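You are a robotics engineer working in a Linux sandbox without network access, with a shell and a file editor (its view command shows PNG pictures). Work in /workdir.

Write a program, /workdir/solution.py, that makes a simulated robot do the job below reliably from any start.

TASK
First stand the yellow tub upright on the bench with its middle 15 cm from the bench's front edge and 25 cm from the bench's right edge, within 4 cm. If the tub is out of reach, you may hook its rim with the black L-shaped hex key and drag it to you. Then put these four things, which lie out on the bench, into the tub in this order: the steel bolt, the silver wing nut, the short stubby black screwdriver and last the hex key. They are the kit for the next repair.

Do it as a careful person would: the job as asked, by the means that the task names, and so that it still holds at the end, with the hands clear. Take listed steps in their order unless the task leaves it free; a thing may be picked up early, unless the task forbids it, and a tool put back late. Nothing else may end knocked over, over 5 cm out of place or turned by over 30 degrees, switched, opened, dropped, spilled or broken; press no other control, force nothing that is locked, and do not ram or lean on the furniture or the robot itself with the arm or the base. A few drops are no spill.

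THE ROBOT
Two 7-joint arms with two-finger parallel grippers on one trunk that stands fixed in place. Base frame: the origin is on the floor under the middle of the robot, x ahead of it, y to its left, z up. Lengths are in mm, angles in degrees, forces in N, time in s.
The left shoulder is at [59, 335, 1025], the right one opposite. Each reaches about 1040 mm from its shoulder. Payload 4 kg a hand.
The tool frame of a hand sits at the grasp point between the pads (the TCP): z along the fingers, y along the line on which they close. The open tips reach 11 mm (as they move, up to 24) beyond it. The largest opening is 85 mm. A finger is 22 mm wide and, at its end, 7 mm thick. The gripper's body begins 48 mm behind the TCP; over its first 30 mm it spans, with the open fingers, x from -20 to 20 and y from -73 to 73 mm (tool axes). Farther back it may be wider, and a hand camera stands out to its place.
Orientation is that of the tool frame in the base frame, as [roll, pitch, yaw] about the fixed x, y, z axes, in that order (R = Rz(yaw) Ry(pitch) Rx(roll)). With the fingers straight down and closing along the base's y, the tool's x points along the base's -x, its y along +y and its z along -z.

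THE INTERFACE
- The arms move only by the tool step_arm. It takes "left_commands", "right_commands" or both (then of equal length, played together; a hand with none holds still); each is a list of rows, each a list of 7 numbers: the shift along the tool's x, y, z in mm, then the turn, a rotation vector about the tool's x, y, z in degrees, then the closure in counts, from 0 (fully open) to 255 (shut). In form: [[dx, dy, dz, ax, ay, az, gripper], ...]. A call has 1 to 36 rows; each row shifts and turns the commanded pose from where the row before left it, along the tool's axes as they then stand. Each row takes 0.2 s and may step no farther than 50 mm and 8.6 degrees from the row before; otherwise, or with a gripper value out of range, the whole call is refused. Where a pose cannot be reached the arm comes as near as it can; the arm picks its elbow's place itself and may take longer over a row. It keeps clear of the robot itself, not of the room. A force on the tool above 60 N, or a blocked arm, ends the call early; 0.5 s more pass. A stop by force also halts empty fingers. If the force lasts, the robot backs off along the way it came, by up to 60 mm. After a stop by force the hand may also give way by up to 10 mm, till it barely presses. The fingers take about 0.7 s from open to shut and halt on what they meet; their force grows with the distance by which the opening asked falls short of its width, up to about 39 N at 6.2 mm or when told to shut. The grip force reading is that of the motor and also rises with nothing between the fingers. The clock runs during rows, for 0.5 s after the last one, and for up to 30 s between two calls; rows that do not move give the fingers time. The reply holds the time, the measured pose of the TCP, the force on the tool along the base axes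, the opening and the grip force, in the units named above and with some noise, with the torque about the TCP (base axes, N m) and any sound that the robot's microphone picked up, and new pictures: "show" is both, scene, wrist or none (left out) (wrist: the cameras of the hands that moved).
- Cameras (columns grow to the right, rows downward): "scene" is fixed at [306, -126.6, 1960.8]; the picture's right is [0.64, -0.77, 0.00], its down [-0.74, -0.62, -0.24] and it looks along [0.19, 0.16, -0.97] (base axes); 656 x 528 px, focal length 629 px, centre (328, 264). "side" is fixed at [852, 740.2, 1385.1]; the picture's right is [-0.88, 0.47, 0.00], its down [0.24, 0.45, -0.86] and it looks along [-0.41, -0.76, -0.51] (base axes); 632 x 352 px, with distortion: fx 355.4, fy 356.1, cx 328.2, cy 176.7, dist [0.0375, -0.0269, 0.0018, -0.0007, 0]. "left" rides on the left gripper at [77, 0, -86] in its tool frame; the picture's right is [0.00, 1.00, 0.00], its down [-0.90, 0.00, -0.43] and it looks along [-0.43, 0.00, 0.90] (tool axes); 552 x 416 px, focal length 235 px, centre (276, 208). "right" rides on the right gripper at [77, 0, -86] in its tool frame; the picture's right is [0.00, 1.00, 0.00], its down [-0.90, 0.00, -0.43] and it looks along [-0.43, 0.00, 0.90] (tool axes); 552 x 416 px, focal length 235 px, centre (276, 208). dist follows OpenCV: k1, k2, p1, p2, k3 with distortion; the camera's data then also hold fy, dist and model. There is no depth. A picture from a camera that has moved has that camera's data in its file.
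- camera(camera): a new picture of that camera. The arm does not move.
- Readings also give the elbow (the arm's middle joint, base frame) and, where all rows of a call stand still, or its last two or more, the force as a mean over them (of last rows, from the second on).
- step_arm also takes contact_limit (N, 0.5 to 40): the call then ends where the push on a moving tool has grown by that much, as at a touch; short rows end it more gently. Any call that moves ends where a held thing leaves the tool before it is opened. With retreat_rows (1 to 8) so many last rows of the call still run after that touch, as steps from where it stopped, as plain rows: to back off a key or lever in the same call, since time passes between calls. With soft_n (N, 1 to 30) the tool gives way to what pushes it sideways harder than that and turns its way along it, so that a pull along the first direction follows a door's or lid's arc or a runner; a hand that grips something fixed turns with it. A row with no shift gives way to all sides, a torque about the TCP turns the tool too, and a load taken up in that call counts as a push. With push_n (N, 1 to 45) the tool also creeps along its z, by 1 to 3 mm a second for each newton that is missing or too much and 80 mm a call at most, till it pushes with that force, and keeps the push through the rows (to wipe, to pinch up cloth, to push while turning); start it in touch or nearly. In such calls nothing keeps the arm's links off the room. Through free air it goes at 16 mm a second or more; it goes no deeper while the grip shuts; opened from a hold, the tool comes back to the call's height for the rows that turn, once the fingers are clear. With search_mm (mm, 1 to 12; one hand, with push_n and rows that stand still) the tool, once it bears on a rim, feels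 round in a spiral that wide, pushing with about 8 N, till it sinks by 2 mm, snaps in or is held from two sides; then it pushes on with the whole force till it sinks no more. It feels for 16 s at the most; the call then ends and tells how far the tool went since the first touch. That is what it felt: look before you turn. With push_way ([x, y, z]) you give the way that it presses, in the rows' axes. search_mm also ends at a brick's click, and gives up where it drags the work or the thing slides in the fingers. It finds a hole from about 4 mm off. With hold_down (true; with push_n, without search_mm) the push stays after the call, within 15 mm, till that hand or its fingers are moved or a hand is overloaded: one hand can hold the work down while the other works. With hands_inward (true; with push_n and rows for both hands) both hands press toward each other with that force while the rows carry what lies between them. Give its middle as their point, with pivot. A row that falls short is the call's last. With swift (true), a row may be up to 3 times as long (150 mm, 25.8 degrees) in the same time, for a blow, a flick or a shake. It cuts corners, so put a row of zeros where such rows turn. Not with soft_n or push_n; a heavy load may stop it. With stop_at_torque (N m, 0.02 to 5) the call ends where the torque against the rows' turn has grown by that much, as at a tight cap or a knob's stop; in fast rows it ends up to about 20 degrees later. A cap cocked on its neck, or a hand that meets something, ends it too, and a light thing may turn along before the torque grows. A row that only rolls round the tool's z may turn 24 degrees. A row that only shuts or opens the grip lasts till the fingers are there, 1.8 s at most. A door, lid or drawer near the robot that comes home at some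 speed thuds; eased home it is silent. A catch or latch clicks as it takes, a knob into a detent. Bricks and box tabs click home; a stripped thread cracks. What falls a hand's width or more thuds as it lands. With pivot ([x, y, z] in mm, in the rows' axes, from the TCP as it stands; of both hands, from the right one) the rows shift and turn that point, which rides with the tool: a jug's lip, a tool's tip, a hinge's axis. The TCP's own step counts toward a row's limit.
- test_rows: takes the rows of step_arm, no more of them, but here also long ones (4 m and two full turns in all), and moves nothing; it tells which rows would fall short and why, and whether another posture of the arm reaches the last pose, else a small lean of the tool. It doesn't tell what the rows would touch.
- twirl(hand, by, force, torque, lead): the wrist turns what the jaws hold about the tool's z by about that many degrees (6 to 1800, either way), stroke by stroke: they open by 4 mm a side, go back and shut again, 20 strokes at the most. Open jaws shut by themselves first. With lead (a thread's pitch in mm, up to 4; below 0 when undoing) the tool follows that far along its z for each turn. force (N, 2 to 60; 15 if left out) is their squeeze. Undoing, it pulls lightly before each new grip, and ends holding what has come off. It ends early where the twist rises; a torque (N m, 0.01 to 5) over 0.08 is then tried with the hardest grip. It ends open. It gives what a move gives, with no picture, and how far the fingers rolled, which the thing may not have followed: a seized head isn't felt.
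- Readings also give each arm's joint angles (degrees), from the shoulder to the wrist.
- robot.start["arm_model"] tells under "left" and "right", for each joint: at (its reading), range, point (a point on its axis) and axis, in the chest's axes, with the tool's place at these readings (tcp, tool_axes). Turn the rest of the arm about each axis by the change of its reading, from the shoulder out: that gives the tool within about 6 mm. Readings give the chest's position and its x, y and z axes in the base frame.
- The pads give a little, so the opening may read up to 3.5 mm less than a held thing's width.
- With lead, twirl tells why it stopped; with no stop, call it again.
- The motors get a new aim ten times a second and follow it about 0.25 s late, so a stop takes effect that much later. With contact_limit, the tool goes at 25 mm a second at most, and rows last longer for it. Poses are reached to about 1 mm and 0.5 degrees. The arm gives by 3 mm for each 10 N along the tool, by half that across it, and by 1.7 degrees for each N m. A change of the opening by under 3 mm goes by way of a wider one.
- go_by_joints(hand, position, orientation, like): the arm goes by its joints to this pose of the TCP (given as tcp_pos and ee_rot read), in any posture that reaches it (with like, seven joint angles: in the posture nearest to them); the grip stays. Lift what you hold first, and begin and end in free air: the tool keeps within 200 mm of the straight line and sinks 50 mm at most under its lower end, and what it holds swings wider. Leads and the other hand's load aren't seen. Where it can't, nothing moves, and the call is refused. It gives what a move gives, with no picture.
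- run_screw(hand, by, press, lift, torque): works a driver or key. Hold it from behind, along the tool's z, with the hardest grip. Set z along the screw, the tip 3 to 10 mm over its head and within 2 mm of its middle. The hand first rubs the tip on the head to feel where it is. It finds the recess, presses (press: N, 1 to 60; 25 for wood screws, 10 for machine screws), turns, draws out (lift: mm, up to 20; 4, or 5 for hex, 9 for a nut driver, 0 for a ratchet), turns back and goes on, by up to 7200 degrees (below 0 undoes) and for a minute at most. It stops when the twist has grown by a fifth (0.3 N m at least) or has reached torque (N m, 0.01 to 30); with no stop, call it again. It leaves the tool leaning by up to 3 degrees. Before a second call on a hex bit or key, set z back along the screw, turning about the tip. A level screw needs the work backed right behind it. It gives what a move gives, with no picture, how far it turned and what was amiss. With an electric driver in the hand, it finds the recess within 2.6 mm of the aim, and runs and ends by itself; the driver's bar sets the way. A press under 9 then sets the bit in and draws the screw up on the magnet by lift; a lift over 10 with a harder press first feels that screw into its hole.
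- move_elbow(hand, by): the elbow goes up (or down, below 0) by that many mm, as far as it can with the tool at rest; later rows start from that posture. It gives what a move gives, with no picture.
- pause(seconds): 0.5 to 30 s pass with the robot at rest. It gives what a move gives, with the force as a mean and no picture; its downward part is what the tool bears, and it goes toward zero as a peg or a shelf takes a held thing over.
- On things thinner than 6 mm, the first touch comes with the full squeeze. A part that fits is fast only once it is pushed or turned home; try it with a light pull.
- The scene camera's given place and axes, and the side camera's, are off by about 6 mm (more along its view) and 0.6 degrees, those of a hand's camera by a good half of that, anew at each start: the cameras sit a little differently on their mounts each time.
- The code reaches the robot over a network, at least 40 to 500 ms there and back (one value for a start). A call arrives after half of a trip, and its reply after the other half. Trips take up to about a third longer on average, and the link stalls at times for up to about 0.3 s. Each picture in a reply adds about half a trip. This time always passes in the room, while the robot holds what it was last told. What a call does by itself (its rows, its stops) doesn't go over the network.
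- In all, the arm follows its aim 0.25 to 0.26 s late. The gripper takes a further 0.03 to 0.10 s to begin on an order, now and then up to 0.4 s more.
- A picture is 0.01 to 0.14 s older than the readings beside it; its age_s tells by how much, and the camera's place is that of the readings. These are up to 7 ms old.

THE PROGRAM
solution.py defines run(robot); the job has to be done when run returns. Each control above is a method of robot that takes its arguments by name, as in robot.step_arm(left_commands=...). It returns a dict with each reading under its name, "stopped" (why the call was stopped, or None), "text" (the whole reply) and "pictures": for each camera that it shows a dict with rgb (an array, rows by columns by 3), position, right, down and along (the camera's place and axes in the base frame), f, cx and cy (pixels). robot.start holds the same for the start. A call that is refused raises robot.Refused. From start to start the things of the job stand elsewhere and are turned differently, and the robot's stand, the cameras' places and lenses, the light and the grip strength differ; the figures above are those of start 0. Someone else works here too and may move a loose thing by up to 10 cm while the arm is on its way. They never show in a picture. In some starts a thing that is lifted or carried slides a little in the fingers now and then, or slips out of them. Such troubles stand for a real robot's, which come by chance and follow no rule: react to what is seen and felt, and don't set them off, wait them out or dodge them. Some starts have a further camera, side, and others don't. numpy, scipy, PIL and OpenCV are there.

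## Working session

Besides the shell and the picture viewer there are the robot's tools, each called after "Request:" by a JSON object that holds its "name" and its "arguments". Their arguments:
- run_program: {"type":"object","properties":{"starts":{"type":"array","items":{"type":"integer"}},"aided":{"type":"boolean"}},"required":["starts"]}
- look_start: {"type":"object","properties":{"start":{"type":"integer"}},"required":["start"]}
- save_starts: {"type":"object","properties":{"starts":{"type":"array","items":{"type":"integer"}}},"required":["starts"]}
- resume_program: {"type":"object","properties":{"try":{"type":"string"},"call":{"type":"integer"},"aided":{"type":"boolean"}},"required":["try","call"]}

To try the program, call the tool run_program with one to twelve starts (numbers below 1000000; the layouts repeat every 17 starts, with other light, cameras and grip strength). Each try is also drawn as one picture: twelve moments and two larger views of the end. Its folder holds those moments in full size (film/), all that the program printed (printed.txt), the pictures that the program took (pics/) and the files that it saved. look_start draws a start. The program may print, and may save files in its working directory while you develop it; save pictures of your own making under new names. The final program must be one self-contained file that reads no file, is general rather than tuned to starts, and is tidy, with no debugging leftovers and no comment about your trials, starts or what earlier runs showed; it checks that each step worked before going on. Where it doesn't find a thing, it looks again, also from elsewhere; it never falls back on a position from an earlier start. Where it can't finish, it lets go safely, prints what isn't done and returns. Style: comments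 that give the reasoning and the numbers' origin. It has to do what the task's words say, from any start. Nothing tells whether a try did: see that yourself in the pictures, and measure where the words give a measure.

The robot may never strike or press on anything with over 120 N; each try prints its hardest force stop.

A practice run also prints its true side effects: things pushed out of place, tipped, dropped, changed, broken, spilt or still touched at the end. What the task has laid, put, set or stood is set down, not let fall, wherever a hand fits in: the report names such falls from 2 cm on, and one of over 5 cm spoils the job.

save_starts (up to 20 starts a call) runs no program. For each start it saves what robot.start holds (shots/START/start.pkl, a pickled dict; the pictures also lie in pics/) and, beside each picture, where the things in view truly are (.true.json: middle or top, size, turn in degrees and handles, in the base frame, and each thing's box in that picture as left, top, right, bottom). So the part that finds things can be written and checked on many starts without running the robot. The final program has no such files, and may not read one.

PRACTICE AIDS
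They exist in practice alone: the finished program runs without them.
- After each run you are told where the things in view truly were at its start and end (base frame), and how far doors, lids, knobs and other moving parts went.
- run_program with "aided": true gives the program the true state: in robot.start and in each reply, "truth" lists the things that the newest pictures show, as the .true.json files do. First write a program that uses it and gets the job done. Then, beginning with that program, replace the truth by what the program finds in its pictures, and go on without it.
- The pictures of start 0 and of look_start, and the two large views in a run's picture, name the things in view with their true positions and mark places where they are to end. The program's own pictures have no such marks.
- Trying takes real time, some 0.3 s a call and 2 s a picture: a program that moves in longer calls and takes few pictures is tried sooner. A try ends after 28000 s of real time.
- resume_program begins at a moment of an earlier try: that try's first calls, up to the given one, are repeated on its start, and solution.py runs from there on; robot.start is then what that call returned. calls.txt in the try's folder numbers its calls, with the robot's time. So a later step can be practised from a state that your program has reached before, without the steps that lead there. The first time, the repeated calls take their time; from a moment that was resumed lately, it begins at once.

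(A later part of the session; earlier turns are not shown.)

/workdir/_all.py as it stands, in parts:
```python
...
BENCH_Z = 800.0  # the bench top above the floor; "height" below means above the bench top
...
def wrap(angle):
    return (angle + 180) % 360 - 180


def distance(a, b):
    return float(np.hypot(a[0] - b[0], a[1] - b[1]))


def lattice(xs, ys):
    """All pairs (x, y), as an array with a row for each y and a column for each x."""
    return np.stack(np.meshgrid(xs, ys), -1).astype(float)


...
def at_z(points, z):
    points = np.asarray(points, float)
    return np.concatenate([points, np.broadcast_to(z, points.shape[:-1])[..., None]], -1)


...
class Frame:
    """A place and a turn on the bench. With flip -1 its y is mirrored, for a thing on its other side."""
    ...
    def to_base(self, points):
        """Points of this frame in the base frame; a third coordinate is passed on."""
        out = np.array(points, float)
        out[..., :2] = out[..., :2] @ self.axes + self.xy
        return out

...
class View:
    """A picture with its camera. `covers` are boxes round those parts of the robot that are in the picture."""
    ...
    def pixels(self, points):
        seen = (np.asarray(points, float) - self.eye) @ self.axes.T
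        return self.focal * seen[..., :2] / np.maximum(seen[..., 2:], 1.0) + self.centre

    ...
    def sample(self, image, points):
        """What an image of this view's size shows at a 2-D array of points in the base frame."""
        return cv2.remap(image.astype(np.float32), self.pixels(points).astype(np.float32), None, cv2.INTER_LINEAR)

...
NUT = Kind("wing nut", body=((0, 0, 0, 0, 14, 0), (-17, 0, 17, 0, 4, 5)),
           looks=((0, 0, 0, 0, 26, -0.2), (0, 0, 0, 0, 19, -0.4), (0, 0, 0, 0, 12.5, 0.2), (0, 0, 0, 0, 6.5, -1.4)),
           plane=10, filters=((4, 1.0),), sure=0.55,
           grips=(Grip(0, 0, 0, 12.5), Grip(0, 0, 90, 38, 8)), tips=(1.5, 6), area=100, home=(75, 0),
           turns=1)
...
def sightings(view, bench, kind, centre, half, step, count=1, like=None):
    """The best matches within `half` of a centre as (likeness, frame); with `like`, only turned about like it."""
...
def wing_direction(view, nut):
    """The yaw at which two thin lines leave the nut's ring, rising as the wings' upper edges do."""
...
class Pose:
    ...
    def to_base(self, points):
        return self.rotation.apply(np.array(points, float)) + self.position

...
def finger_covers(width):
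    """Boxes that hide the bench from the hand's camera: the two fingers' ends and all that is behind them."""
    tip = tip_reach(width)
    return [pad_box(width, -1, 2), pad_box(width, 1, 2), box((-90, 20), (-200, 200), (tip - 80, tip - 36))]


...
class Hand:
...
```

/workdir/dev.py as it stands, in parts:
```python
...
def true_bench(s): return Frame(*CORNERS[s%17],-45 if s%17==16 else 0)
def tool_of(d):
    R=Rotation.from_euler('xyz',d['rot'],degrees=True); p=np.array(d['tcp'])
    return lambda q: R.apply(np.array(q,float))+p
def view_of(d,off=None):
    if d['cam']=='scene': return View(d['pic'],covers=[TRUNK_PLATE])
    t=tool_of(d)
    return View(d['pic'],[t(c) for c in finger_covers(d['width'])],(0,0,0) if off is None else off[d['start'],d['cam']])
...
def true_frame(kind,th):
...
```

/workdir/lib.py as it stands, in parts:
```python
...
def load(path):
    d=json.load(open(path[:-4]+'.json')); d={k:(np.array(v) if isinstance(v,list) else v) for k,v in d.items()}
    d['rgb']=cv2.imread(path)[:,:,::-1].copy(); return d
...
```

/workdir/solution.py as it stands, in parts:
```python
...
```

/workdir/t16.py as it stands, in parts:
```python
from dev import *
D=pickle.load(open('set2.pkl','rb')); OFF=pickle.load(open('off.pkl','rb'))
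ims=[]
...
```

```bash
        zs = [lowest_z(heights, pose.position, pose.yaw, offsets)[0] for pose in path]
        zs = np.maximum(ndimage.maximum_filter1d(zs, 3), hand.load.rest_z + 10) + clearance
        hand.go([start.at(zs[0])], step=12)
        hand.go([pose.at(z) for pose, z in zip(path, zs)], step=25)

    def set_down(self, hand, release, highest):
        """Lowers the load until it is borne, and lets go unless the TCP is then still above `highest`."""
        # A load that has sagged in the fingers touches early, and a second push of 3 N turns it back.
        if hand.lower(release.at(release.z - 3)) > 13:
            hand.lower(release.at(release.z - 3))
        if hand.pose.z > highest:
            raise Setback("the load met something before it was low enough")
        hand.open_to(max(hand.width + LET_GO, 14))
        hand.withdraw()

    def lay_aside(self, hand):
        """Puts the thing in a hand back on the bench, to be taken afresh."""
        heights = self.heights
        release = free_spot(hand, self.bench, heights)
        self.carry(hand, release, heights, 12)
        self.set_down(hand, release, np.inf)

    def move_tub(self):
        """Stands the tub at its goal, first clearing a kit thing away if that leaves no room for it."""
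        seen = [(kind, self.leads[kind][0][1]) for kind in self.to_pack if self.leads[kind]]
        things = np.vstack([np.empty((0, 3))] + [thing.to_base(underside(kind)) for kind, thing in seen])
        places = tub_places(self.bench, self.clutter, things)
        if not places:
            kind, thing = min(seen, key=lambda lead: distance(lead[1].xy, self.bench.to_base(GOAL)),
                              default=(None, None))
            if kind is None or distance(thing.xy, self.bench.to_base(GOAL)) > 150:
                raise Unfinished("something that is not of the kit lies at the tub's place")
            return self.fetch(kind, into_tub=False)
        plan = plan_tub(self.untried(tub_grasps(self.hands, self.tub, self.heights)), self.tub, places)
        if plan is None:
            raise Unfinished("no hand can take the tub to its place")
        hand = plan.hand
        self.approach(plan, plan.grasp.z)
        if tub_has_moved(hand.look(), self.tub, 6):
            raise Setback("the tub is no longer where it was")
        hand.grip(plan.load)
        self.failed_grasps.pop()
        grasped = plan.grasp.frame.to_local(self.tub.xy), self.tub.yaw - plan.grasp.yaw
        try:
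            self.carry(hand, plan.release, self.clutter, 22)  # it hangs askew by 8 mm and may slide
            self.set_down(hand, plan.release, np.inf)
        finally:
            self.tub = Frame(*hand.pose.frame.to_base(grasped[0]), hand.pose.yaw + grasped[1])

    def plan_fetch(self, kind, thing, clutter):
        """The best of the likeliest grasps once the way into the tub is counted in; None if there is no grasp."""
        heights = np.maximum(with_tub(clutter, self.tub, self.contents), 400 * (self.heights == 400))
        grasps = self.untried(thing_grasps(self.hands, kind, thing, heights))
        return min((with_release(plan, kind, self.tub, heights) for plan in grasps[:8]),
                   key=lambda plan: plan.cost, default=None)

    def fetch(self, kind, into_tub=True):
        """Takes a thing from the bench and sets it down in the tub, or else at a place that suits that better."""
        thing = self.find(kind)
        if thing is None:
            raise Unfinished(f"the {kind.name} is nowhere to be seen")
        self.clutter = without(self.clutter, kind, thing)
        plan = self.plan_fetch(kind, thing, self.clutter)
        if plan is None:
            raise Unfinished(f"there is no room for the fingers at the {kind.name}")
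        hand = plan.hand
        self.approach(plan, plan.grasp.z + 25)
        view = hand.look()
        (here, _), = sightings(view, self.bench, kind, thing.xy, 5, 1, like=thing)
        (nearby, _), = sightings(view, self.bench, kind, thing.xy, 100, 1.5, like=thing)
        if here < max(0.25, 0.75 * nearby):
            raise Setback(f"the {kind.name} is no longer where it was")
        if hand.lower(plan.grasp.at(plan.grasp.z - 1)) > kind.tips[1] - kind.tips[0] + 2:
            raise Setback("the fingers met something on the way down")
        hand.grip(plan.load)
        self.failed_grasps.pop()
        self.on_its_way = True
        try:
            if tub_has_moved(self.scene(), self.tub, 25):
                hand.open_to(plan.opening)
                raise Setback("the tub is no longer where it was")
            if into_tub and plan.release:
                self.carry(hand, plan.release, self.heights, 12)
                if tub_has_moved(hand.look(), self.tub, 6):
                    raise Setback("the tub is no longer where it was")
                self.set_down(hand, plan.release, plan.load.rest_z + HIGHEST_RELEASE + 8)
        finally:
            if hand.load:
                self.lay_aside(hand)
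            self.leads[kind].insert(0, (1, hand.pose.frame))

    # ------------------------------------------------------------------ the loop

    def step(self):
        """Looks at the tub, does the first thing that is still open, and tells whether all is done."""
        if self.bench is None:
            self.find_bench()
            self.survey(FIRST_SURVEY, KIT)
            spotted = self.tub
            self.look_into_tub()
            self.scene_offset[:2] = self.tub.xy - spotted.xy
        else:
            covered = self.contents.sum()
            self.look_into_tub()
            if self.on_its_way and self.contents.sum() - covered > self.to_pack[0].area:
                print(f"The {self.to_pack.pop(0).name} is in the tub.")
            self.on_its_way = False
        self.tub_stands = distance(self.tub.xy, self.bench.to_base(GOAL)) < GOAL_SLACK
        if not self.tub_stands:
            self.move_tub()
        elif self.to_pack:
            self.fetch(self.to_pack[0])
        else:
            self.park()
            return not tub_has_moved(self.scene(), self.tub, 25)
        return False

    def let_go(self):
        """Frees and raises the hands. A load that is still held is lowered until it is borne."""
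        for hand in self.hands:
            if hand.load:
                self.set_down(hand, hand.pose.at(hand.load.rest_z), np.inf)
            if hand.width < 5:
                hand.open_to(14)
            hand.withdraw()

    def run(self):
        for _ in range(30):  # six steps are needed; the rest is for setbacks
            try:
                self.let_go()
                if self.step():
                    return
            except Setback as setback:
                print(f"Looking again, because {setback}.")
        raise Unfinished("there were too many setbacks")


def run(robot):
    job = Job(robot)
    try:
        job.run()
        print("The tub stands at its place with the kit in it.")
    except (Unfinished, robot.Refused) as reason:
        open_steps = ["standing the tub"] * (not job.tub_stands) + [f"packing the {kind.name}" for kind in job.to_pack]
        print(f"Not done, because {reason}: {', '.join(open_steps) or 'the last check'}.")
        for finish in (job.let_go, job.park):
            try:
                finish()
            except (Setback, robot.Refused) as setback:
                print(f"While clearing the hands, {setback}.")
E
cat > harness.txt <<'E'


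# ================================================================ development harness (not in the final file)
import pickle as _pk, time as _t, traceback as _tb, builtins as _b
_LOG = open('log.txt', 'w'); _DATA = []; _S = dict(time=0, truth={}, label='', r=None)
_WATCH = ('parts tub', 'bolt', 'wing nut', 'stubby screwdriver', 'large hex key', 'pencil', 'fan plug', 'marker')
def _f(x):
    if isinstance(x, (float, np.floating)): return f'{x:.2f}' if abs(x) < 2 else f'{x:.0f}' if abs(x) > 30 else f'{x:.1f}'
    if isinstance(x, Kind): return x.name
    if isinstance(x, Hand): return x.side
    if isinstance(x, Frame): return f'F({x.x:.0f},{x.y:.0f},{wrap(x.yaw):.0f}{",m" if x.flip<0 else ""})'
    if isinstance(x, Pose): return f'P({x.x:.0f},{x.y:.0f},{x.z:.1f}|{wrap(x.yaw):.0f},{x.tilt:.0f},{x.roll:.0f})'
    if isinstance(x, Plan): return f'Plan({x.cost:.1f} {x.hand.side} {_f(x.grasp)} open {x.opening} w {x.load.width} -> {_f(x.release)})'
    if isinstance(x, Load): return f'Load({x.width})'
    if isinstance(x, np.ndarray): return _f(x.tolist()) if x.size < 5 else '.'
    if isinstance(x, (list, tuple)): return '[' + ' '.join(map(_f, x)) + ']' if len(x) < 6 else f'[{len(x)}]'
    if x is None or isinstance(x, (int, str, bool, np.bool_, np.integer)): return str(x)
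    return '.'
def _log(*a): _b.print(f"{_S['time']:6.1f}", *a, file=_LOG, flush=True)
def print(*a): _log('##', *a); _b.print(*a)
class _Robot:
    def __init__(s, r): s.r = r; s.start = r.start; s.Refused = r.Refused; s.note(r.start)
    def note(s, r):
        _S['time'] = r.get('time', _S['time']); T = _S['truth']
        for t in r.get('truth', []) or []:
            if not t.get('centre') or t['centre'][2] > 980: continue
            o = T.get(t['name'])
            if t['name'] in _WATCH and (o is None or np.linalg.norm(np.subtract(t['centre'], o['centre'])) > 2.5 or abs(wrap(t.get('yaw', 0) - o.get('yaw', 0))) > 4):
                _log('      TRUTH', t['name'], [int(c) for c in t['centre']], t.get('yaw'), 'tilt', t.get('tilt'), t.get('foot_top_z'))
                T[t['name']] = t
            elif o is None or t['name'] not in _WATCH: T[t['name']] = t
            _S.setdefault('now', {})[t['name']] = t
        for k, p in (r.get('pictures') or {}).items():
            if k != 'side': _DATA.append(dict(label=_S['label'], time=_S['time'], cam=k, pic=p, truth=dict(_S.get('now', {})), width=r.get(k + '_gripper_width'), tcp=r.get(k + '_tcp_pos'), rot=r.get(k + '_ee_rot')))
        extra = [l for l in r['text'].split('\n') if l and not l.startswith(('time', 'left_', 'right_', 'chest', 'left joints', 'right joints', 'pictures'))]
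        if extra and r is not s.start: _log('      REPLY', [e[:150] if 'changed by as much' not in e else 'touch' for e in extra])
        return r
    def camera(s, **k):
        r = s.note(s.r.camera(**k)); _log('      pic', len(_DATA) - 1, k['camera']); return r
    def step_arm(s, **k): return s.note(s.r.step_arm(**k))
def _wrap(owner, name, before=False):
    fn = owner[name] if isinstance(owner, dict) else getattr(owner, name)
    def w(*a, **k):
        args = ' '.join(x for x in map(_f, a) if x != '.')
        if before: _log(name, args); old = _S['label']; _S['label'] = name + ' ' + args[:12]
        try: r = fn(*a, **k)
        finally:
            if before: _S['label'] = old
        more = ''
        if name == 'look_into_tub': more = f'{_f(a[0].tub)} area {a[0].contents.sum()}'
        if name in ('grip', 'lower', 'carry', 'set_down'): h = a[0] if isinstance(a[0], Hand) else a[1]; more = f'{_f(h.pose)} w {h.width} F {h.reading[h.side+"_wrist_force"]}'
        if name == 'tub_has_moved':
            o = tub_outline(a[0]); more = f'n {len(o)} ' + (_f(np.percentile(overshoot(a[0], o, a[1]), [10, 50, 90])) if len(o) else '')
        if name == 'survey': more = ' | '.join(k.name + _f(v) for k, v in a[0].leads.items())
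        _log('  ' + name, '' if before else args, '=>', _f(r), more); return r
    if isinstance(owner, dict): owner[name] = w
    else: setattr(owner, name, w)
for _n in ('fit_tub', 'refine_corner', 'guess_corners', 'plan_tub', 'tub_has_moved', 'free_spot'): _wrap(globals(), _n)
for _n in ('look_into_tub', 'examine', 'survey', 'move_tub', 'fetch', 'set_down', 'lay_aside'): _wrap(Job, _n, True)
for _n in ('plan_fetch', 'carry'): _wrap(Job, _n)
for _n in ('lower', 'grip'): _wrap(Hand, _n)
_sg = sightings
def sightings(view, bench, kind, centre, half, step, count=1, like=None):
    r = _sg(view, bench, kind, centre, half, step, count, like)
    if count == 1: _log('      sight', kind.name, half, _f(r[0]))
    return r
_run = run
def run(robot):
    t0 = _t.time()
    #HOOK
    try: _run(_Robot(robot))
    except Exception: _log(_tb.format_exc()); raise
    finally:
        _log('real', _t.time() - t0); _pk.dump(_DATA, open('data.pkl', 'wb'))
E
cat > build.py <<'E'
import glob,sys
s=''.join(open(f).read() for f in sorted(glob.glob('/workdir/src/*.py')))
if sys.argv[1]=='dev':
    h=open('/workdir/harness.txt').read()
    if len(sys.argv)>2: h=h.replace('_run = run',open(sys.argv[2]).read()+'\n_run = run')
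    s+=h
open('/workdir/solution.py','w').write(s); compile(s,'solution.py','exec'); print(len(s.splitlines()),'lines')
E
cp solution.py proto.py; python3 build.py dev
cat > t17.py <<'E'
from dev import *
class R:
    def __init__(s,n): s.start,s.th=shot(n)
for n in map(int,sys.argv[1:]):
    r=R(n); th=r.th; J=Job(r); J.bench=b=true_bench(n); t=th['parts tub']; J.tub=Frame(*t['centre'][:2],t['yaw']-90)
    F={k:true_frame(k,th) for k in KIT if NAMES[k.name] in th}
    t0=time.time(); things=np.vstack([f.to_base(underside(k)) for k,f in F.items()])
    pl=tub_places(b,J.clutter,things); p=plan_tub(tub_grasps(J.hands,J.tub,J.heights),J.tub,pl)
    fp=lambda q: None if q is None else '(%.0f %.0f %.1f|%.0f %.0f %.0f)'%(q.x,q.y,q.z,wrap(q.yaw),q.tilt,q.roll)
    g=J.tub.to_local(p.grasp.frame.xy); J.tub=Frame(*p.release.frame.to_base(p.grasp.frame.to_local(J.tub.xy)),J.tub.yaw+p.release.yaw-p.grasp.yaw)
    print(n,'tub',round(p.cost,1),p.hand.side,g.round(),fp(p.grasp),fp(p.release),b.to_local(J.tub.xy).round(),round(wrap(J.tub.yaw)),round(time.time()-t0,1))
    for k,f in F.items():
        t0=time.time(); p=J.plan_fetch(k,f,J.clutter)
        if p is None or p.release is None: print('   ',k.name,'NONE',p and fp(p.grasp)); continue
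        print('   ',k.name,round(p.cost,1),p.hand.side,fp(p.grasp),p.opening,'in tub',J.tub.to_local(p.release.frame.xy).round(),round(wrap(p.release.yaw-J.tub.yaw)),'drop',round(p.release.z-p.grasp.z-3.5,1),round(time.time()-t0,1))
        f2=Frame(*p.release.frame.to_base(p.grasp.frame.to_local(f.xy)),f.yaw+p.release.yaw-p.grasp.yaw,f.flip)
        J.contents|=body_gap(k,f2.to_local(J.tub.to_base(TUB_CELLS)))<0
E
python3 t17.py 0 5 9 10 16
```

```text
1367 lines
0 tub 4.3 right [ 0. 48.] (697 -253 854.0|-11 0 0) (460 -98 854.0|0 0 0) [150. 250.] -180 0.4
    bolt 13.2 right (344 210 825.5|69 0 0) 30 in tub [52.  2.] -100 drop 0.0 0.5
    wing nut 20.2 left (595 372 825.5|-24 0 0) 32.5 in tub [24.  2.] 110 drop 0.0 0.6
    screwdriver 27.4 right (334 -195 833.8|-47 -12 0) 26 in tub [-8.  6.] -140 drop 5.2 0.5
    hex key 28.6 left (489 140 825.8|-4 12 0) 28.5 in tub [12.  6.] 140 drop 18.0 0.4
5 tub 5.4 right [  0. -47.] (639 -183 854.0|82 0 0) (515 -34 854.0|70 0 0) [150. 250.] -110 0.4
    bolt 13.8 left (619 224 825.5|21 0 0) 30 in tub [54. -2.] 90 drop 0.0 0.5
    wing nut 19.7 left (536 418 825.5|32 0 0) 32.5 in tub [27.  1.] 90 drop 0.0 0.6
    screwdriver 27.5 right (444 -232 832.0|63 0 0) 26 in tub [-2. -1.] 150 drop 7.2 0.5
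    hex key 32.0 right (446 201 824.0|-3 0 0) 28.5 in tub [ 8. -5.] -180 drop 19.2 0.4
9 tub 8.2 right [ -1. -48.] (772 -258 853.9|14 10 0) (517 -107 853.9|10 10 0) [150. 240.] 10 0.3
    bolt 13.5 left (459 64 825.5|-2 0 0) 30 in tub [54. -5.] -90 drop 0.0 0.5
    wing nut 19.8 left (397 300 825.5|58 0 0) 32.5 in tub [26. -1.] -80 drop 0.0 0.6
    screwdriver 24.8 right (459 -248 833.8|25 12 0) 26 in tub [-9.  6.] 40 drop 3.2 0.5
    hex key 28.2 left (436 208 825.8|-5 -12 0) 28.5 in tub [7. 3.] -40 drop 18.0 0.5
10 tub 8.2 right [-25.  48.] (735 -237 854.0|86 0 0) (527 -8 854.0|10 0 0) [150. 250.] 10 0.3
    bolt 17.3 left (773 287 827.3|7 12 0) 30 in tub [54.  5.] -90 drop 0.0 0.5
    wing nut 20.4 left (521 271 825.5|-43 0 0) 32.5 in tub [25.  2.] -70 drop 0.0 0.6
    screwdriver 31.2 right (449 -260 833.8|-103 -12 0) 26 in tub [ 8. -3.] 10 drop 5.2 0.6
    hex key 34.3 left (618 139 824.0|-138 0 0) 28.5 in tub [12. -0.] -30 drop 18.0 0.5
16 tub 4.5 right [ 0. 47.] (479 -801 854.0|-45 0 0) (314 -455 854.0|-65 0 0) [150. 245.] 115 0.3
    bolt 11.7 right (492 -383 825.5|53 0 0) 30 in tub [53.  3.] -90 drop 0.0 0.5
    wing nut 18.5 right (571 -336 825.5|-45 0 0) 32.5 in tub [26.  2.] -100 drop 0.0 0.6
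    screwdriver 27.4 right (336 -659 833.8|-89 12 0) 26 in tub [-9. -8.] -40 drop 4.5 0.5
    hex key 29.7 right (547 -128 824.0|-23 0 0) 28.5 in tub [10. -3.] -170 drop 19.2 0.5
```

Request:
{"name": "run_program", "arguments": {"starts": [0], "aided": true}}

```text
start 0: the program ran to its end; ended at 258 s after 132 calls; force stops 0; side effects: none; picture: runs/010_start0/film.png
truly, at the start (base frame, mm): parts tub middle [706.0, -206.0, 835.0], turned -101.0 degrees; bolt middle [344.0, 210.0, 809.0], turned -111.0 degrees; wing nut middle [595.0, 372.0, 810.0], turned 156.0 degrees; stubby screwdriver middle [344.0, -206.0, 816.0], turned 133.0 degrees; large hex key middle [479.0, 158.0, 804.0], turned -4.0 degrees; fan plug middle [616.0, 264.0, 807.0], turned 11.0 degrees; fan lock ring middle [615.0, 275.0, 808.0], turned to 360.0 degrees (shut 0.0, open 360.0); pencil middle [649.0, -62.0, 804.0], turned -4.0 degrees; fan lead middle [732.0, 68.0, 802.0]
truly, at the end (base frame, mm): parts tub middle [443.0, -50.0, 835.0], turned -10.0 degrees; bolt middle [433.0, -103.0, 813.0], turned 169.0 degrees; wing nut middle [443.0, -82.0, 815.0], turned 44.0 degrees; stubby screwdriver middle [451.0, -32.0, 824.0], turned -99.0 degrees; large hex key middle [441.0, -42.0, 809.0], turned -81.0 degrees; heater lead middle [645.0, 622.0, 805.0]; heater lock ring middle [664.0, 498.0, 832.0], turned to 0.0 degrees (shut 0.0, open 360.0); heater plug middle [664.0, 487.0, 832.0], turned 104.0 degrees; thermostat middle [670.0, 550.0, 828.0], turned -90.0 degrees
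truly, parts that move: fan lock ring turns from 0 (shut) to 360 (open) degrees: 360 at the start, 360 to 360 on the way, 360 at the end; heater lock ring turns from 0 (shut) to 360 (open) degrees: 0 at the start, 0 to 0 on the way, 0 at the end; fan rotor turns from 0 (shut) to 360 (open) degrees: -0 at the start, -0 to -0 on the way, -0 at the end; bottom right small parts cabinet drawer slides from 0 (shut) to 125 (open) mm: 0 at the start, 0 to 0 on the way, 0 at the end; unit button slides from 0 (shut) to 2 (open) mm: -0 at the start, -0 to -0 on the way, -0 at the end; sensor housing slides from 0 (shut) to 0 (open) mm: 0 at the start, 0 to 0 on the way, 0 at the end; power button slides from 0 (shut) to 1 (open) mm: -0 at the start, -0 to -0 on the way, -0 at the end; settings button slides from 0 (shut) to 1 (open) mm: -0 at the start, -0 to -0 on the way, -0 at the end
The bolt is in the tub.
The wing nut is in the tub.
The screwdriver is in the tub.
The hex key is in the tub.
The tub stands at its place with the kit in it.
```

```bash
cd /workdir; cat $(ls -d runs/* | tail -1)/log.txt | cut -c1-220
```

```text
   0.0       TRUTH parts tub [706, -206, 835] -101.0 tilt 0 [800.0, 870.0]
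   0.0       TRUTH bolt [344, 210, 809] -111.0 tilt 0 [800.0, 817.0]
   0.0       TRUTH wing nut [595, 372, 810] 156.0 tilt 0 [800.0, 819.0]
   0.0       TRUTH stubby screwdriver [344, -206, 816] 133.0 tilt 0 [800.0, 833.0]
   0.0       TRUTH large hex key [479, 158, 804] -4.0 tilt 0 [800.0, 807.0]
   0.0       TRUTH fan plug [616, 264, 807] 11.0 tilt 95 [796.0, 818.0]
   0.0       TRUTH pencil [649, -62, 804] -4.0 tilt 0 [800.0, 808.0]
  11.8       REPLY ['taken']
  11.8       pic 3 scene
  11.8   fit_tub  => [F(700,-204,-11) 2.5] 
  11.8       REPLY ['taken']
  11.8       pic 4 scene
  11.8   guess_corners [700 -204] => [F(305,-294,0) F(319,-332,2) F(241,-284,-5) F(323,-422,2)] 
  16.4       REPLY ['taken']
  16.4       pic 5 right
  18.4       REPLY ['taken']
  18.4       pic 6 right
  18.4   refine_corner [. .] F(305,-294,0) => [F(311,-298,-0) 139] 
  18.4 survey [[150 350] [370 350] [370 600] [150 600]] [bolt wing nut screwdriver hex key]
  27.8       REPLY ['taken']
  27.8       pic 7 right
  33.6       REPLY ['taken']
  33.6       pic 8 right
  46.0       REPLY ['taken']
  46.0       pic 9 left
  50.7       REPLY ['taken']
  50.7       pic 10 left
  50.7   survey  => None bolt[[0.62 F(346,214,72)] [0.43 F(615,177,90)] [0.42 F(699,-276,168)] [0.41 F(761,-160,168)]] | wing nut[[0.52 F(567,-62,0)] [0.47 F(596,371,0)] [0.45 F(734,251,0)] [0.40 F(547,-14,0)]] | screwdr
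  50.7 look_into_tub 
  60.3       REPLY ['taken']
  60.3       pic 11 right
  60.3   fit_tub  => [F(708,-206,-11) 1.41] 
  60.3   look_into_tub  => 1.41 F(708,-206,169) area 0
  60.3 move_tub 
  60.3   plan_tub [113] F(708,-206,169) [36] => Plan(13.0 right P(716,-160,854.0|-11,0,0) open 36 w 3 -> P(395,-40,854.0|80,0,0)) 
  68.2   lower right P(716,-160,854.0|-11,0,0) => -0.70 P(716,-160,853.3|-10,-0,-0) w 36.0 F [-0.3, -0.8, -0.9]
  68.2       REPLY ['taken']
  68.2       pic 12 right
  68.2   tub_has_moved F(708,-206,169) 6 => False n 467 [-1.06 -0.42 1.64]
  70.1   grip right Load(3) => None P(716,-160,855.4|-11,0,-0) w 2.7 F [-0.1, -0.5, 3.1]
  71.6       TRUTH parts tub [706, -206, 864] -101.0 tilt 3 [826.0, 902.0]
  72.8       TRUTH parts tub [707, -206, 867] -101.0 tilt 2 [830.0, 904.0]
  77.7       TRUTH parts tub [441, -50, 866] -10.0 tilt 3 [828.0, 904.0]
  77.7   carry right P(395,-40,854.0|80,0,0) 22 => None P(395,-41,886.4|80,0,0) w 2.7 F [-0.1, 0.4, -1.6]
  77.7 set_down right P(395,-40,854.0|80,0,0) inf
  79.9       TRUTH parts tub [443, -48, 837] -10.0 tilt 2 [800.0, 874.0]
  79.9       REPLY ['touch']
  79.9   lower right P(395,-40,851.0|80,0,0) => 6.0 P(397,-39,857.0|80,0,0) w 2.7 F [-0.3, 1.2, -0.8]
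  83.4   set_down  => None P(396,-39,934.2|80,0,0) w 14.2 F [-0.3, 0.5, -0.3]
  83.4   move_tub  => None 
  83.4 look_into_tub 
  87.3       REPLY ['taken']
  87.3       pic 13 right
  87.3   fit_tub  => [F(444,-47,80) 1.43] 
  87.3   look_into_tub  => 1.43 F(444,-47,-100) area 0
  87.3 fetch bolt
  87.3 examine bolt [346 214]
  89.9       REPLY ['taken']
  89.9       pic 14 right
  89.9       sight bolt 120 [0.78 F(345,211,72)]
  89.9       sight bolt 5 [0.81 F(344,208,70)]
  89.9   examine  => [0.81 F(344,208,70)] 
  89.9   plan_fetch bolt F(344,208,70) => Plan(12.7 right P(344,208,825.5|70,0,0) open 30 w 10 -> P(432,-100,829.0|-10,0,0)) 
  98.1   lower right P(344,208,850.5|70,0,0) => 1.20 P(343,208,851.7|70,-0,-0) w 29.9 F [0.1, -0.1, 0.9]
  98.1       REPLY ['taken']
  98.1       pic 15 right
  98.1       sight bolt 5 [0.64 F(346,213,68)]
  98.1       sight bolt 100 [0.64 F(346,214,66)]
  99.9   lower right P(344,208,824.5|70,0,0) => 0.00 P(344,208,824.5|70,-0,-0) w 29.9 F [0.0, 0.5, 0.4]
 101.5   grip right Load(10) => None P(344,208,824.7|71,0,-0) w 9.6 F [0.2, 0.2, -0.4]
 101.5       REPLY ['taken']
 101.5       pic 16 scene
 101.5   tub_has_moved F(444,-47,-100) 25 => False n 231 [0.51 2.0 3.9]
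 103.2       TRUTH bolt [344, 209, 839] -110.0 tilt 1 [830.0, 848.0]
 108.0       TRUTH bolt [434, -99, 890] 169.0 tilt 1 [881.0, 899.0]
 109.1   carry right P(432,-100,829.0|-10,0,0) 12 => None P(432,-101,907.4|-10,-0,0) w 9.6 F [-0.4, 0.2, 0.4]
 109.1       REPLY ['taken']
 109.1       pic 17 right
 109.1   tub_has_moved F(444,-47,-100) 6 => False n 294 [-1.64 -0.42 1.23]
 109.1 set_down right P(432,-100,829.0|-10,0,0) 874
 113.3       TRUTH bolt [433, -100, 813] 168.0 tilt 2 [804.0, 822.0]
 113.3       REPLY ['touch']
 113.3   lower right P(432,-100,826.0|-10,0,0) => 2.6 P(432,-100,828.6|-10,0,-0) w 9.6 F [0.6, 0.6, 0.4]
 114.7       TRUTH parts tub [443, -50, 835] -10.0 tilt 0 [800.0, 870.0]
 117.2   set_down  => None P(432,-100,935.1|-10,0,-0) w 19.2 F [-0.6, -0.3, -0.4]
 117.2   fetch  => None 
 117.2 look_into_tub 
 122.5       REPLY ['taken']
 122.5       pic 18 right
 122.5   fit_tub  => [F(443,-50,80) 1.39] 
 122.5   look_into_tub  => 1.39 F(443,-50,-100) area 565
 122.5 ## The bolt is in the tub.
 122.5 fetch wing nut
 122.5 examine wing nut [567 -62]
 125.6       REPLY ['taken']
 125.6       pic 19 right
 125.6       sight wing nut 120 [0.27 F(550,-13,0)]
 125.6       sight wing nut 5 [0.17 F(550,-13,0)]
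 125.6   examine  => [0.17 F(550,-13,36)] 
 125.6 examine wing nut [596 371]
 133.5       REPLY ['taken']
 133.5       pic 20 left
 133.5       sight wing nut 120 [0.61 F(595,373,0)]
 133.5       sight wing nut 5 [0.77 F(596,373,0)]
 133.5   examine  => [0.77 F(596,373,87)] 
 133.5   plan_fetch wing nut F(596,373,87) => Plan(26.9 left P(591,376,829.6|87,-12,-12) open 32.5 w 12.5 -> P(444,-72,833.1|-10,-12,-12)) 
 143.3   lower left P(591,376,854.6|87,-12,-12) => 0.64 P(591,376,855.2|87,-12,-12) w 32.1 F [0.4, -0.6, 0.6]
 143.3       REPLY ['taken']
 143.3       pic 21 left
 143.3       sight wing nut 5 [0.35 F(596,373,87)]
 143.3       sight wing nut 100 [0.35 F(595,372,87)]
 145.2       TRUTH wing nut [602, 374, 811] 130.0 tilt 50 [790.0, 832.0]
 145.2   lower left P(591,376,828.6|87,-12,-12) => 0.54 P(591,376,829.1|87,-12,-12) w 32.1 F [-0.5, 0.5, 1.4]
 146.8       TRUTH wing nut [600, 374, 811] 143.0 tilt 45 [791.0, 832.0]
 146.8   grip left Load(12.5) => None P(591,376,829.5|87,-12,-12) w 12.4 F [0.6, 0.0, 2.2]
 146.8       REPLY ['taken']
 146.8       pic 22 scene
 146.8   tub_has_moved F(443,-50,-100) 25 => False n 232 [0.60 2.1 3.9]
 148.5       TRUTH wing nut [601, 374, 841] 143.0 tilt 45 [820.0, 861.0]
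 154.8       TRUTH wing nut [441, -82, 850] 47.0 tilt 45 [830.0, 871.0]
 156.0   carry left P(444,-72,833.1|-10,-12,-12) 12 => None P(444,-73,870.8|-10,-12,-12) w 12.4 F [0.0, -0.9, 0.6]
 156.0       REPLY ['taken']
 156.0       pic 23 left
 156.0   tub_has_moved F(443,-50,-100) 6 => False n 260 [-3.9 -2.2 -0.32]
 156.0 set_down left P(444,-72,833.1|-10,-12,-12) 878
 158.6       TRUTH wing nut [442, -81, 815] 46.0 tilt 45 [795.0, 836.0]
 158.6       REPLY ['touch']
 158.6   lower left P(444,-72,830.1|-10,-12,-12) => 3.6 P(444,-72,833.7|-10,-12,-12) w 12.4 F [0.4, -0.9, 0.3]
 162.3   set_down  => None P(444,-72,934.3|-10,-12,-12) w 21.6 F [-0.5, 0.0, 1.2]
 162.3   fetch  => None 
 162.3 look_into_tub 
 166.2       REPLY ['taken']
 166.2       pic 24 left
 166.2   fit_tub  => [F(444,-50,80) 1.63] 
 166.2   look_into_tub  => 1.63 F(444,-50,-100) area 866
 166.2 ## The wing nut is in the tub.
 166.2 fetch screwdriver
 166.2 examine screwdriver [343 -202]
 168.4       REPLY ['taken']
 168.4       pic 25 left
 168.4       sight screwdriver 120 [0.75 F(344,-206,132)]
 168.4       sight screwdriver 5 [0.78 F(344,-205,132)]
 168.4   examine  => [0.78 F(344,-205,132)] 
 168.4   plan_fetch screwdriver F(344,-205,132) => Plan(27.7 right P(332,-191,832.0|-48,0,0) open 26 w 6 -> P(444,-52,840.5|80,0,0)) 
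 186.2   lower right P(332,-191,857.0|-48,0,0) => -0.60 P(332,-191,856.4|-48,-0,0) w 26.0 F [0.4, 0.2, 0.4]
 186.2       REPLY ['taken']
 186.2       pic 26 right
 186.2       sight screwdriver 5 [0.76 F(344,-205,132)]
 186.2       sight screwdriver 100 [0.73 F(345,-205,132)]
 188.2   lower right P(332,-191,831.0|-48,0,0) => 0.30 P(332,-192,831.3|-48,-0,0) w 26.0 F [-0.1, -0.2, -0.1]
 189.8   grip right Load(6) => None P(332,-192,831.0|-48,-0,0) w 6.1 F [-0.9, 0.0, 0.3]
 189.8       REPLY ['taken']
 189.8       pic 27 scene
 189.8   tub_has_moved F(444,-50,-100) 25 => False n 233 [0.81 1.92 3.5]
 191.8       TRUTH stubby screwdriver [344, -205, 864] 133.0 tilt 1 [847.0, 880.0]
 196.7       TRUTH stubby screwdriver [449, -34, 899] -100.0 tilt 1 [882.0, 916.0]
 197.9   carry right P(444,-52,840.5|80,0,0) 12 => None P(444,-52,914.3|80,-0,0) w 6.1 F [-0.7, -1.1, -1.9]
 197.9       REPLY ['taken']
 197.9       pic 28 right
 197.9   tub_has_moved F(444,-50,-100) 6 => False n 511 [-0.11 0.51 1.81]
 197.9 set_down right P(444,-52,840.5|80,0,0) 880
 201.7       TRUTH stubby screwdriver [447, -32, 827] -100.0 tilt 12 [802.0, 852.0]
 201.7       REPLY ['touch']
 201.7   lower right P(444,-52,837.5|80,0,0) => 6.6 P(444,-51,844.1|80,-0,0) w 6.1 F [-0.4, 0.4, -0.1]
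 203.1       TRUTH stubby screwdriver [449, -33, 824] -101.0 tilt 8 [801.0, 847.0]
 205.4   set_down  => None P(444,-53,935.8|80,-0,0) w 16.0 F [0.4, 0.3, -1.2]
 205.4   fetch  => None 
 205.4 look_into_tub 
 209.5       REPLY ['taken']
 209.5       pic 29 right
 209.5   fit_tub  => [F(443,-50,80) 1.39] 
 209.5   look_into_tub  => 1.39 F(443,-50,-100) area 2586
 209.5 ## The screwdriver is in the tub.
 209.5 fetch hex key
 209.5 examine hex key [477 140]
 212.8       REPLY ['taken']
 212.8       pic 30 right
 212.8       sight hex key 120 [0.81 F(476,140,-6)]
 212.8       sight hex key 5 [0.92 F(478,140,-4)]
 212.8   examine  => [0.92 F(478,140,-4)] 
 212.8   plan_fetch hex key F(478,140,-4) => Plan(31.0 left P(494,139,825.8|-4,-12,0) open 28.5 w 8.5 -> P(432,-60,847.9|-80,-12,0)) 
 231.0   lower left P(494,139,850.8|-4,-12,0) => -0.66 P(494,139,850.1|-4,-12,-0) w 29.4 F [-0.7, 0.2, 0.2]
 231.0       REPLY ['taken']
 231.0       pic 31 left
 231.0       sight hex key 5 [0.84 F(479,140,-4)]
 231.0       sight hex key 100 [0.81 F(479,140,-4)]
 232.9   lower left P(494,139,824.8|-4,-12,0) => 0.64 P(495,139,825.4|-4,-12,-0) w 29.4 F [0.4, -0.3, 0.2]
 234.4   grip left Load(8.5) => None P(495,139,826.0|-4,-12,-0) w 8.9 F [-0.7, 1.3, 2.5]
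 234.4       REPLY ['taken']
 234.4       pic 32 scene
 234.4   tub_has_moved F(443,-50,-100) 25 => False n 232 [0.59 2.1 3.8]
 235.9       TRUTH large hex key [478, 158, 825] -5.0 tilt 0 [821.0, 828.0]
 240.7       TRUTH large hex key [447, -40, 885] -81.0 tilt 0 [881.0, 889.0]
 240.7   carry left P(432,-60,847.9|-80,-12,0) 12 => None P(433,-60,907.5|-80,-12,0) w 8.9 F [-0.6, 0.2, -1.7]
 240.7       REPLY ['taken']
 240.7       pic 33 left
 240.7   tub_has_moved F(443,-50,-100) 6 => False n 390 [-1.47 -0.13 0.96]
 240.7 set_down left P(432,-60,847.9|-80,-12,0) 874
 244.0       TRUTH large hex key [445, -40, 827] -80.0 tilt 0 [824.0, 831.0]
 244.0       REPLY ['touch']
 244.0   lower left P(432,-60,844.9|-80,-12,0) => 5.1 P(431,-60,850.0|-80,-12,-0) w 8.9 F [-0.6, 0.8, 0.3]
 245.4       TRUTH bolt [433, -103, 813] 169.0 tilt 0 [804.0, 821.0]
 245.4       TRUTH large hex key [441, -42, 808] -81.0 tilt 15 [795.0, 822.0]
 247.5   set_down  => None P(430,-61,933.0|-80,-12,-0) w 17.6 F [-0.3, 0.0, -1.1]
 247.5   fetch  => None 
 247.5 look_into_tub 
 252.6       REPLY ['taken']
 252.6       pic 34 left
 252.6   fit_tub  => [F(444,-50,80) 1.60] 
 252.6   look_into_tub  => 1.60 F(444,-50,-100) area 3470
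 252.6 ## The hex key is in the tub.
 257.9       REPLY ['taken']
 257.9       pic 35 scene
 257.9   tub_has_moved F(444,-50,-100) 25 => False n 234 [0.54 1.98 3.9]
 257.9 ## The tub stands at its place with the kit in it.
 257.9 real 379.91303181648254
```

```bash
cd /workdir; cat > t18.py <<'E'
from dev import *
D=pickle.load(open('set2.pkl','rb')); OFF=pickle.load(open('off.pkl','rb'))
S=[(d,OFF) for d in D if d['label'] in('wing nut look','wing nut pre') and d['truth']['wing nut']['centre'][2]<822]
R=pickle.load(open('runs/010_start0/data.pkl','rb'))
S+=[(dict(R[20],start=0,label='new'),None)]
ims=[]
for d,o in S:
    v=view_of(d,o); f=true_frame(NUT,d['truth']); b=true_bench(d['start'])
    (sc,m),=sightings(v,b,NUT,f.xy,6,1); y=wing_direction(v,m)
    pts=at_z(Frame(m.x,m.y,f.yaw).to_base(lattice(np.arange(-28,28,0.3),np.arange(-24,24,0.3))),812)
    im=cv2.remap(v.rgb,v.pixels(pts).astype(np.float32),None,cv2.INTER_CUBIC).clip(0,255).astype(np.uint8)[:,:,::-1].copy()
    cv2.putText(im,f"{d['start']} {d['label'][-4:]} {sc:.2f} {wrap(2*(y-f.yaw))/2:.0f}",(3,12),0,0.45,(0,0,255),1); ims.append(im)
n=7
while len(ims)%n: ims.append(ims[0]*0)
cv2.imwrite('v/nut.png',np.vstack([np.hstack(ims[i:i+n]) for i in range(0,len(ims),n)]))
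E
python3 t18.py
```

```text
Traceback (most recent call last):
  File "/workdir/t18.py", line 8, in <module>
    v=view_of(d,o); f=true_frame(NUT,d['truth']); b=true_bench(d['start'])
  File "/workdir/dev.py", line 20, in view_of
    t=tool_of(d)
  File "/workdir/dev.py", line 16, in tool_of
    R=Rotation.from_euler('xyz',d['rot'],degrees=True); p=np.array(d['tcp'])
  File "scipy/spatial/transform/_rotation.pyx", line 1428, in scipy.spatial.transform._rotation.Rotation.from_euler
  File "scipy/spatial/transform/_rotation.pyx", line 541, in scipy.spatial.transform._rotation._format_angles
ValueError: Expected `angles` to be at most 2-dimensional with width equal to number of axes specified, got () for shape
```

View /workdir/v/nut.png

```text
The path /workdir/v/nut.png does not exist. Please provide a valid path.
```

```bash
cd /workdir; python3 - <<'E'
s=open('harness.txt').read()
s=s.replace("        for k, p in (r.get('pictures')","        _S.setdefault('last', {}).update({k: v for k, v in r.items() if k.startswith(('left_', 'right_'))}); L = _S['last']\n        for k, p in (r.get('pictures')")
s=s.replace("width=r.get(k + '_gripper_width'), tcp=r.get(k + '_tcp_pos'), rot=r.get(k + '_ee_rot')","width=L.get(k + '_gripper_width'), tcp=L.get(k + '_tcp_pos'), rot=L.get(k + '_ee_rot')")
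s=s.replace("'pictures'))]","'pictures', 'taken'))]")
s=s.replace("_run = run\n","""_lk = Hand.look
def _look(s):
    v = _lk(s); _DATA[-1]['offset'] = s.offset; return v
Hand.look = _look
_run = run
""")
s=s.replace("_log('real', _t.time() - t0)","_log('real', _t.time() - t0, 'cpu', _t.process_time())")
open('harness.txt','w').write(s)
s=open('dev.py').read()
s=s.replace("    t=tool_of(d)\n    return View(d['pic'],[t(c) for c in finger_covers(d['width'])],(0,0,0) if off is None else off[d['start'],d['cam']])","    if d['rot'] is None: return View(d['pic'])\n    t=tool_of(d)\n    return View(d['pic'],[t(c) for c in finger_covers(d['width'])],d['offset'] if 'offset' in d else (0,0,0) if off is None else off[d['start'],d['cam']])")
open('dev.py','w').write(s)
E
python3 t18.py
```

```text
(no output)
```

View /workdir/v/nut.png

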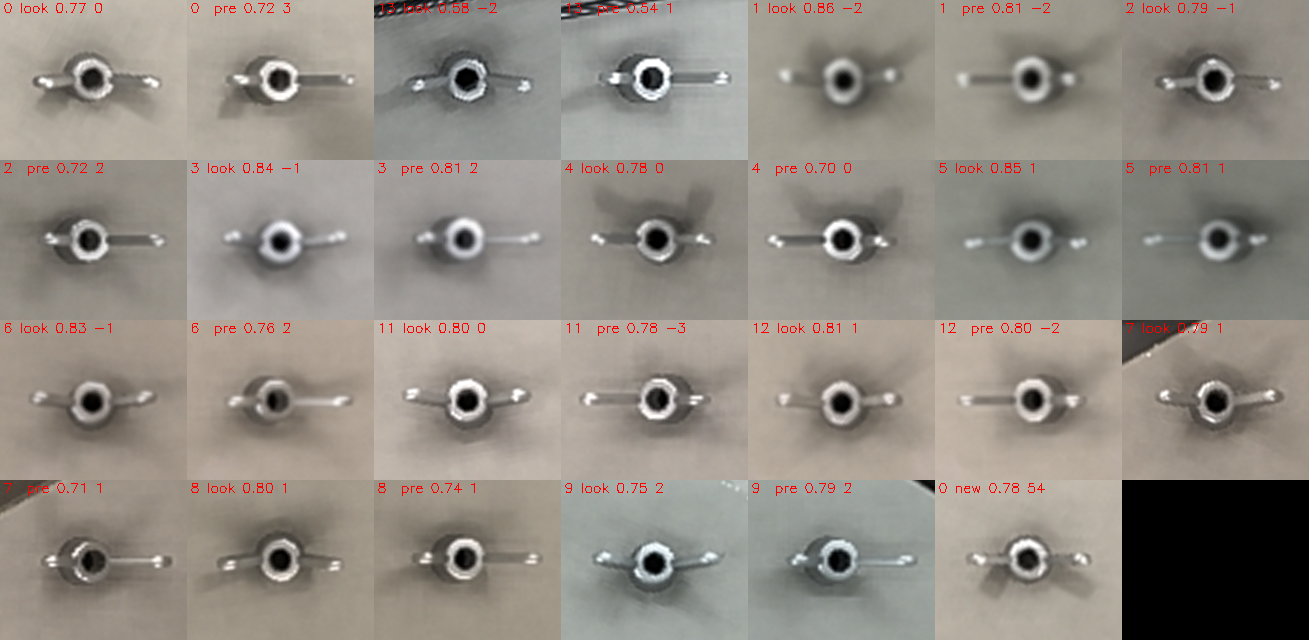

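```bash
cd /workdir; cat > t19.py <<'E'
from dev import *
D=pickle.load(open('set2.pkl','rb')); OFF=pickle.load(open('off.pkl','rb'))
S=[(d,OFF) for d in D if d['label'] in('wing nut look','wing nut pre','wing nut low','survey') and 'wing nut' in d['truth'] and d['truth']['wing nut']['centre'][2]<822 and distance(d['truth']['wing nut']['centre'],d['pic']['position'])<130]
R=pickle.load(open('runs/010_start0/data.pkl','rb'))
S+=[(dict(R[20],start=0,label='new'),None)]
def prof(view,nut,yaw,gap=2.5):
    radii=np.concatenate([np.arange(-19,-8.9,.5),np.arange(9,19.1,.5)])
    edges=at_z(lattice(radii,(-gap,0,gap)),BENCH_Z+np.interp(np.abs(radii),(6,17),(11,19)))
    return view.sample(view.log_grey,replace(nut,yaw=yaw).to_base(edges)),radii
def m_old(p,r): l,m,q=p; return np.mean(2*m-l-q-abs(l-q))
def m_abs(p,r): l,m,q=p; return np.mean(abs(2*m-l-q)-abs(l-q))
def m_glint(p,r):
    l,m,q=p; g=m-np.maximum(l,q); return g[r<-12].max()+g[r>12].max()
def m_glint2(p,r):
    l,m,q=p; g=np.maximum(m-np.maximum(l,q),0); return np.sqrt(g[r<-12].mean()*g[r>12].mean())
def m_glint3(p,r):
    l,m,q=p; g=np.maximum(m-np.maximum(l,q),0); return g[abs(r)>12].mean()
res={}
for d,o in S:
    v=view_of(d,o); f=true_frame(NUT,d['truth']); b=true_bench(d['start'])
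    (sc,m),=sightings(v,b,NUT,f.xy,6,1)
    Y=np.arange(0,180,3); e=np.abs(wrap(2*(Y-f.yaw))/2)
    for gap in (2.5,3.5):
      P=[prof(v,m,y,gap) for y in Y]
      for fn in (m_old,m_abs,m_glint,m_glint2,m_glint3):
        s=np.array([fn(*p) for p in P]); res.setdefault((fn.__name__,gap,d['label'][-4:] in('look','new')),[]).append((round(float(s[e>25].max()/max(s[e<10].max(),1e-3)),2),int(e[s.argmax()])))
for k,v in res.items(): print(k,len(v),sorted(v)[::-1][:6],'maxerr',sorted(x[1] for x in v)[-4:])
E
python3 t19.py
```

```text
('m_old', 2.5, False) 35 [(37.59, 27), (0.04, 1), (0.0, 32), (0.0, 9), (-0.02, 1), (-0.03, 2)] maxerr [9, 25, 27, 32]
('m_abs', 2.5, False) 35 [(6.93, 76), (0.37, 16), (0.24, 8), (0.16, 6), (0.14, 6), (0.07, 2)] maxerr [8, 9, 16, 76]
('m_glint', 2.5, False) 35 [(30.21, 37), (0.21, 12), (0.17, 1), (0.16, 0), (0.14, 5), (0.11, 3)] maxerr [5, 5, 12, 37]
('m_glint2', 2.5, False) 35 [(1.06, 14), (0.16, 2), (0.1, 0), (0.08, 0), (0.06, 2), (0.05, 3)] maxerr [3, 14, 24, 79]
('m_glint3', 2.5, False) 35 [(3.38, 40), (0.22, 12), (0.08, 3), (0.08, 3), (0.07, 5), (0.05, 2)] maxerr [5, 5, 12, 40]
('m_old', 3.5, False) 35 [(39.9, 27), (0.11, 1), (0.0, 84), (0.0, 29), (-0.01, 4), (-0.03, 2)] maxerr [7, 27, 29, 84]
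('m_abs', 3.5, False) 35 [(12.9, 70), (1.03, 21), (0.34, 2), (0.32, 1), (0.28, 8), (0.28, 6)] maxerr [6, 8, 21, 70]
('m_glint', 3.5, False) 35 [(50.28, 37), (0.45, 12), (0.23, 2), (0.17, 5), (0.15, 0), (0.14, 0)] maxerr [4, 5, 12, 37]
('m_glint2', 3.5, False) 35 [(0.12, 0), (0.06, 4), (0.05, 2), (0.05, 0), (0.05, 0), (0.05, 0)] maxerr [3, 4, 24, 79]
('m_glint3', 3.5, False) 35 [(4.34, 37), (0.36, 12), (0.17, 3), (0.15, 1), (0.06, 3), (0.05, 1)] maxerr [5, 5, 12, 37]
('m_old', 2.5, True) 14 [(0.34, 2), (-0.01, 1), (-0.03, 1), (-0.04, 1), (-0.07, 2), (-0.07, 1)] maxerr [2, 3, 21, 54]
('m_abs', 2.5, True) 14 [(0.37, 2), (0.2, 0), (0.15, 0), (0.12, 5), (0.12, 1), (0.1, 5)] maxerr [4, 5, 5, 5]
('m_glint', 2.5, True) 14 [(0.16, 1), (0.08, 1), (0.06, 2), (0.06, 2), (0.05, 1), (0.05, 1)] maxerr [2, 2, 2, 3]
('m_glint2', 2.5, True) 14 [(0.07, 1), (0.06, 1), (0.06, 1), (0.05, 1), (0.04, 1), (0.04, 0)] maxerr [1, 1, 1, 2]
('m_glint3', 2.5, True) 14 [(0.08, 1), (0.07, 1), (0.06, 5), (0.06, 1), (0.05, 2), (0.05, 2)] maxerr [2, 2, 3, 5]
('m_old', 3.5, True) 14 [(0.08, 2), (0.01, 1), (-0.01, 2), (-0.02, 2), (-0.04, 1), (-0.08, 1)] maxerr [2, 2, 2, 63]
('m_abs', 3.5, True) 14 [(0.61, 0), (0.26, 0), (0.2, 2), (0.2, 1), (0.19, 5), (0.18, 5)] maxerr [4, 5, 5, 5]
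('m_glint', 3.5, True) 14 [(0.24, 1), (0.14, 2), (0.07, 1), (0.06, 1), (0.05, 2), (0.05, 1)] maxerr [1, 2, 2, 2]
('m_glint2', 3.5, True) 14 [(0.12, 2), (0.07, 1), (0.06, 2), (0.05, 1), (0.05, 0), (0.04, 1)] maxerr [1, 2, 2, 2]
('m_glint3', 3.5, True) 14 [(0.12, 2), (0.09, 2), (0.09, 1), (0.08, 5), (0.08, 2), (0.07, 2)] maxerr [2, 2, 2, 5]
```

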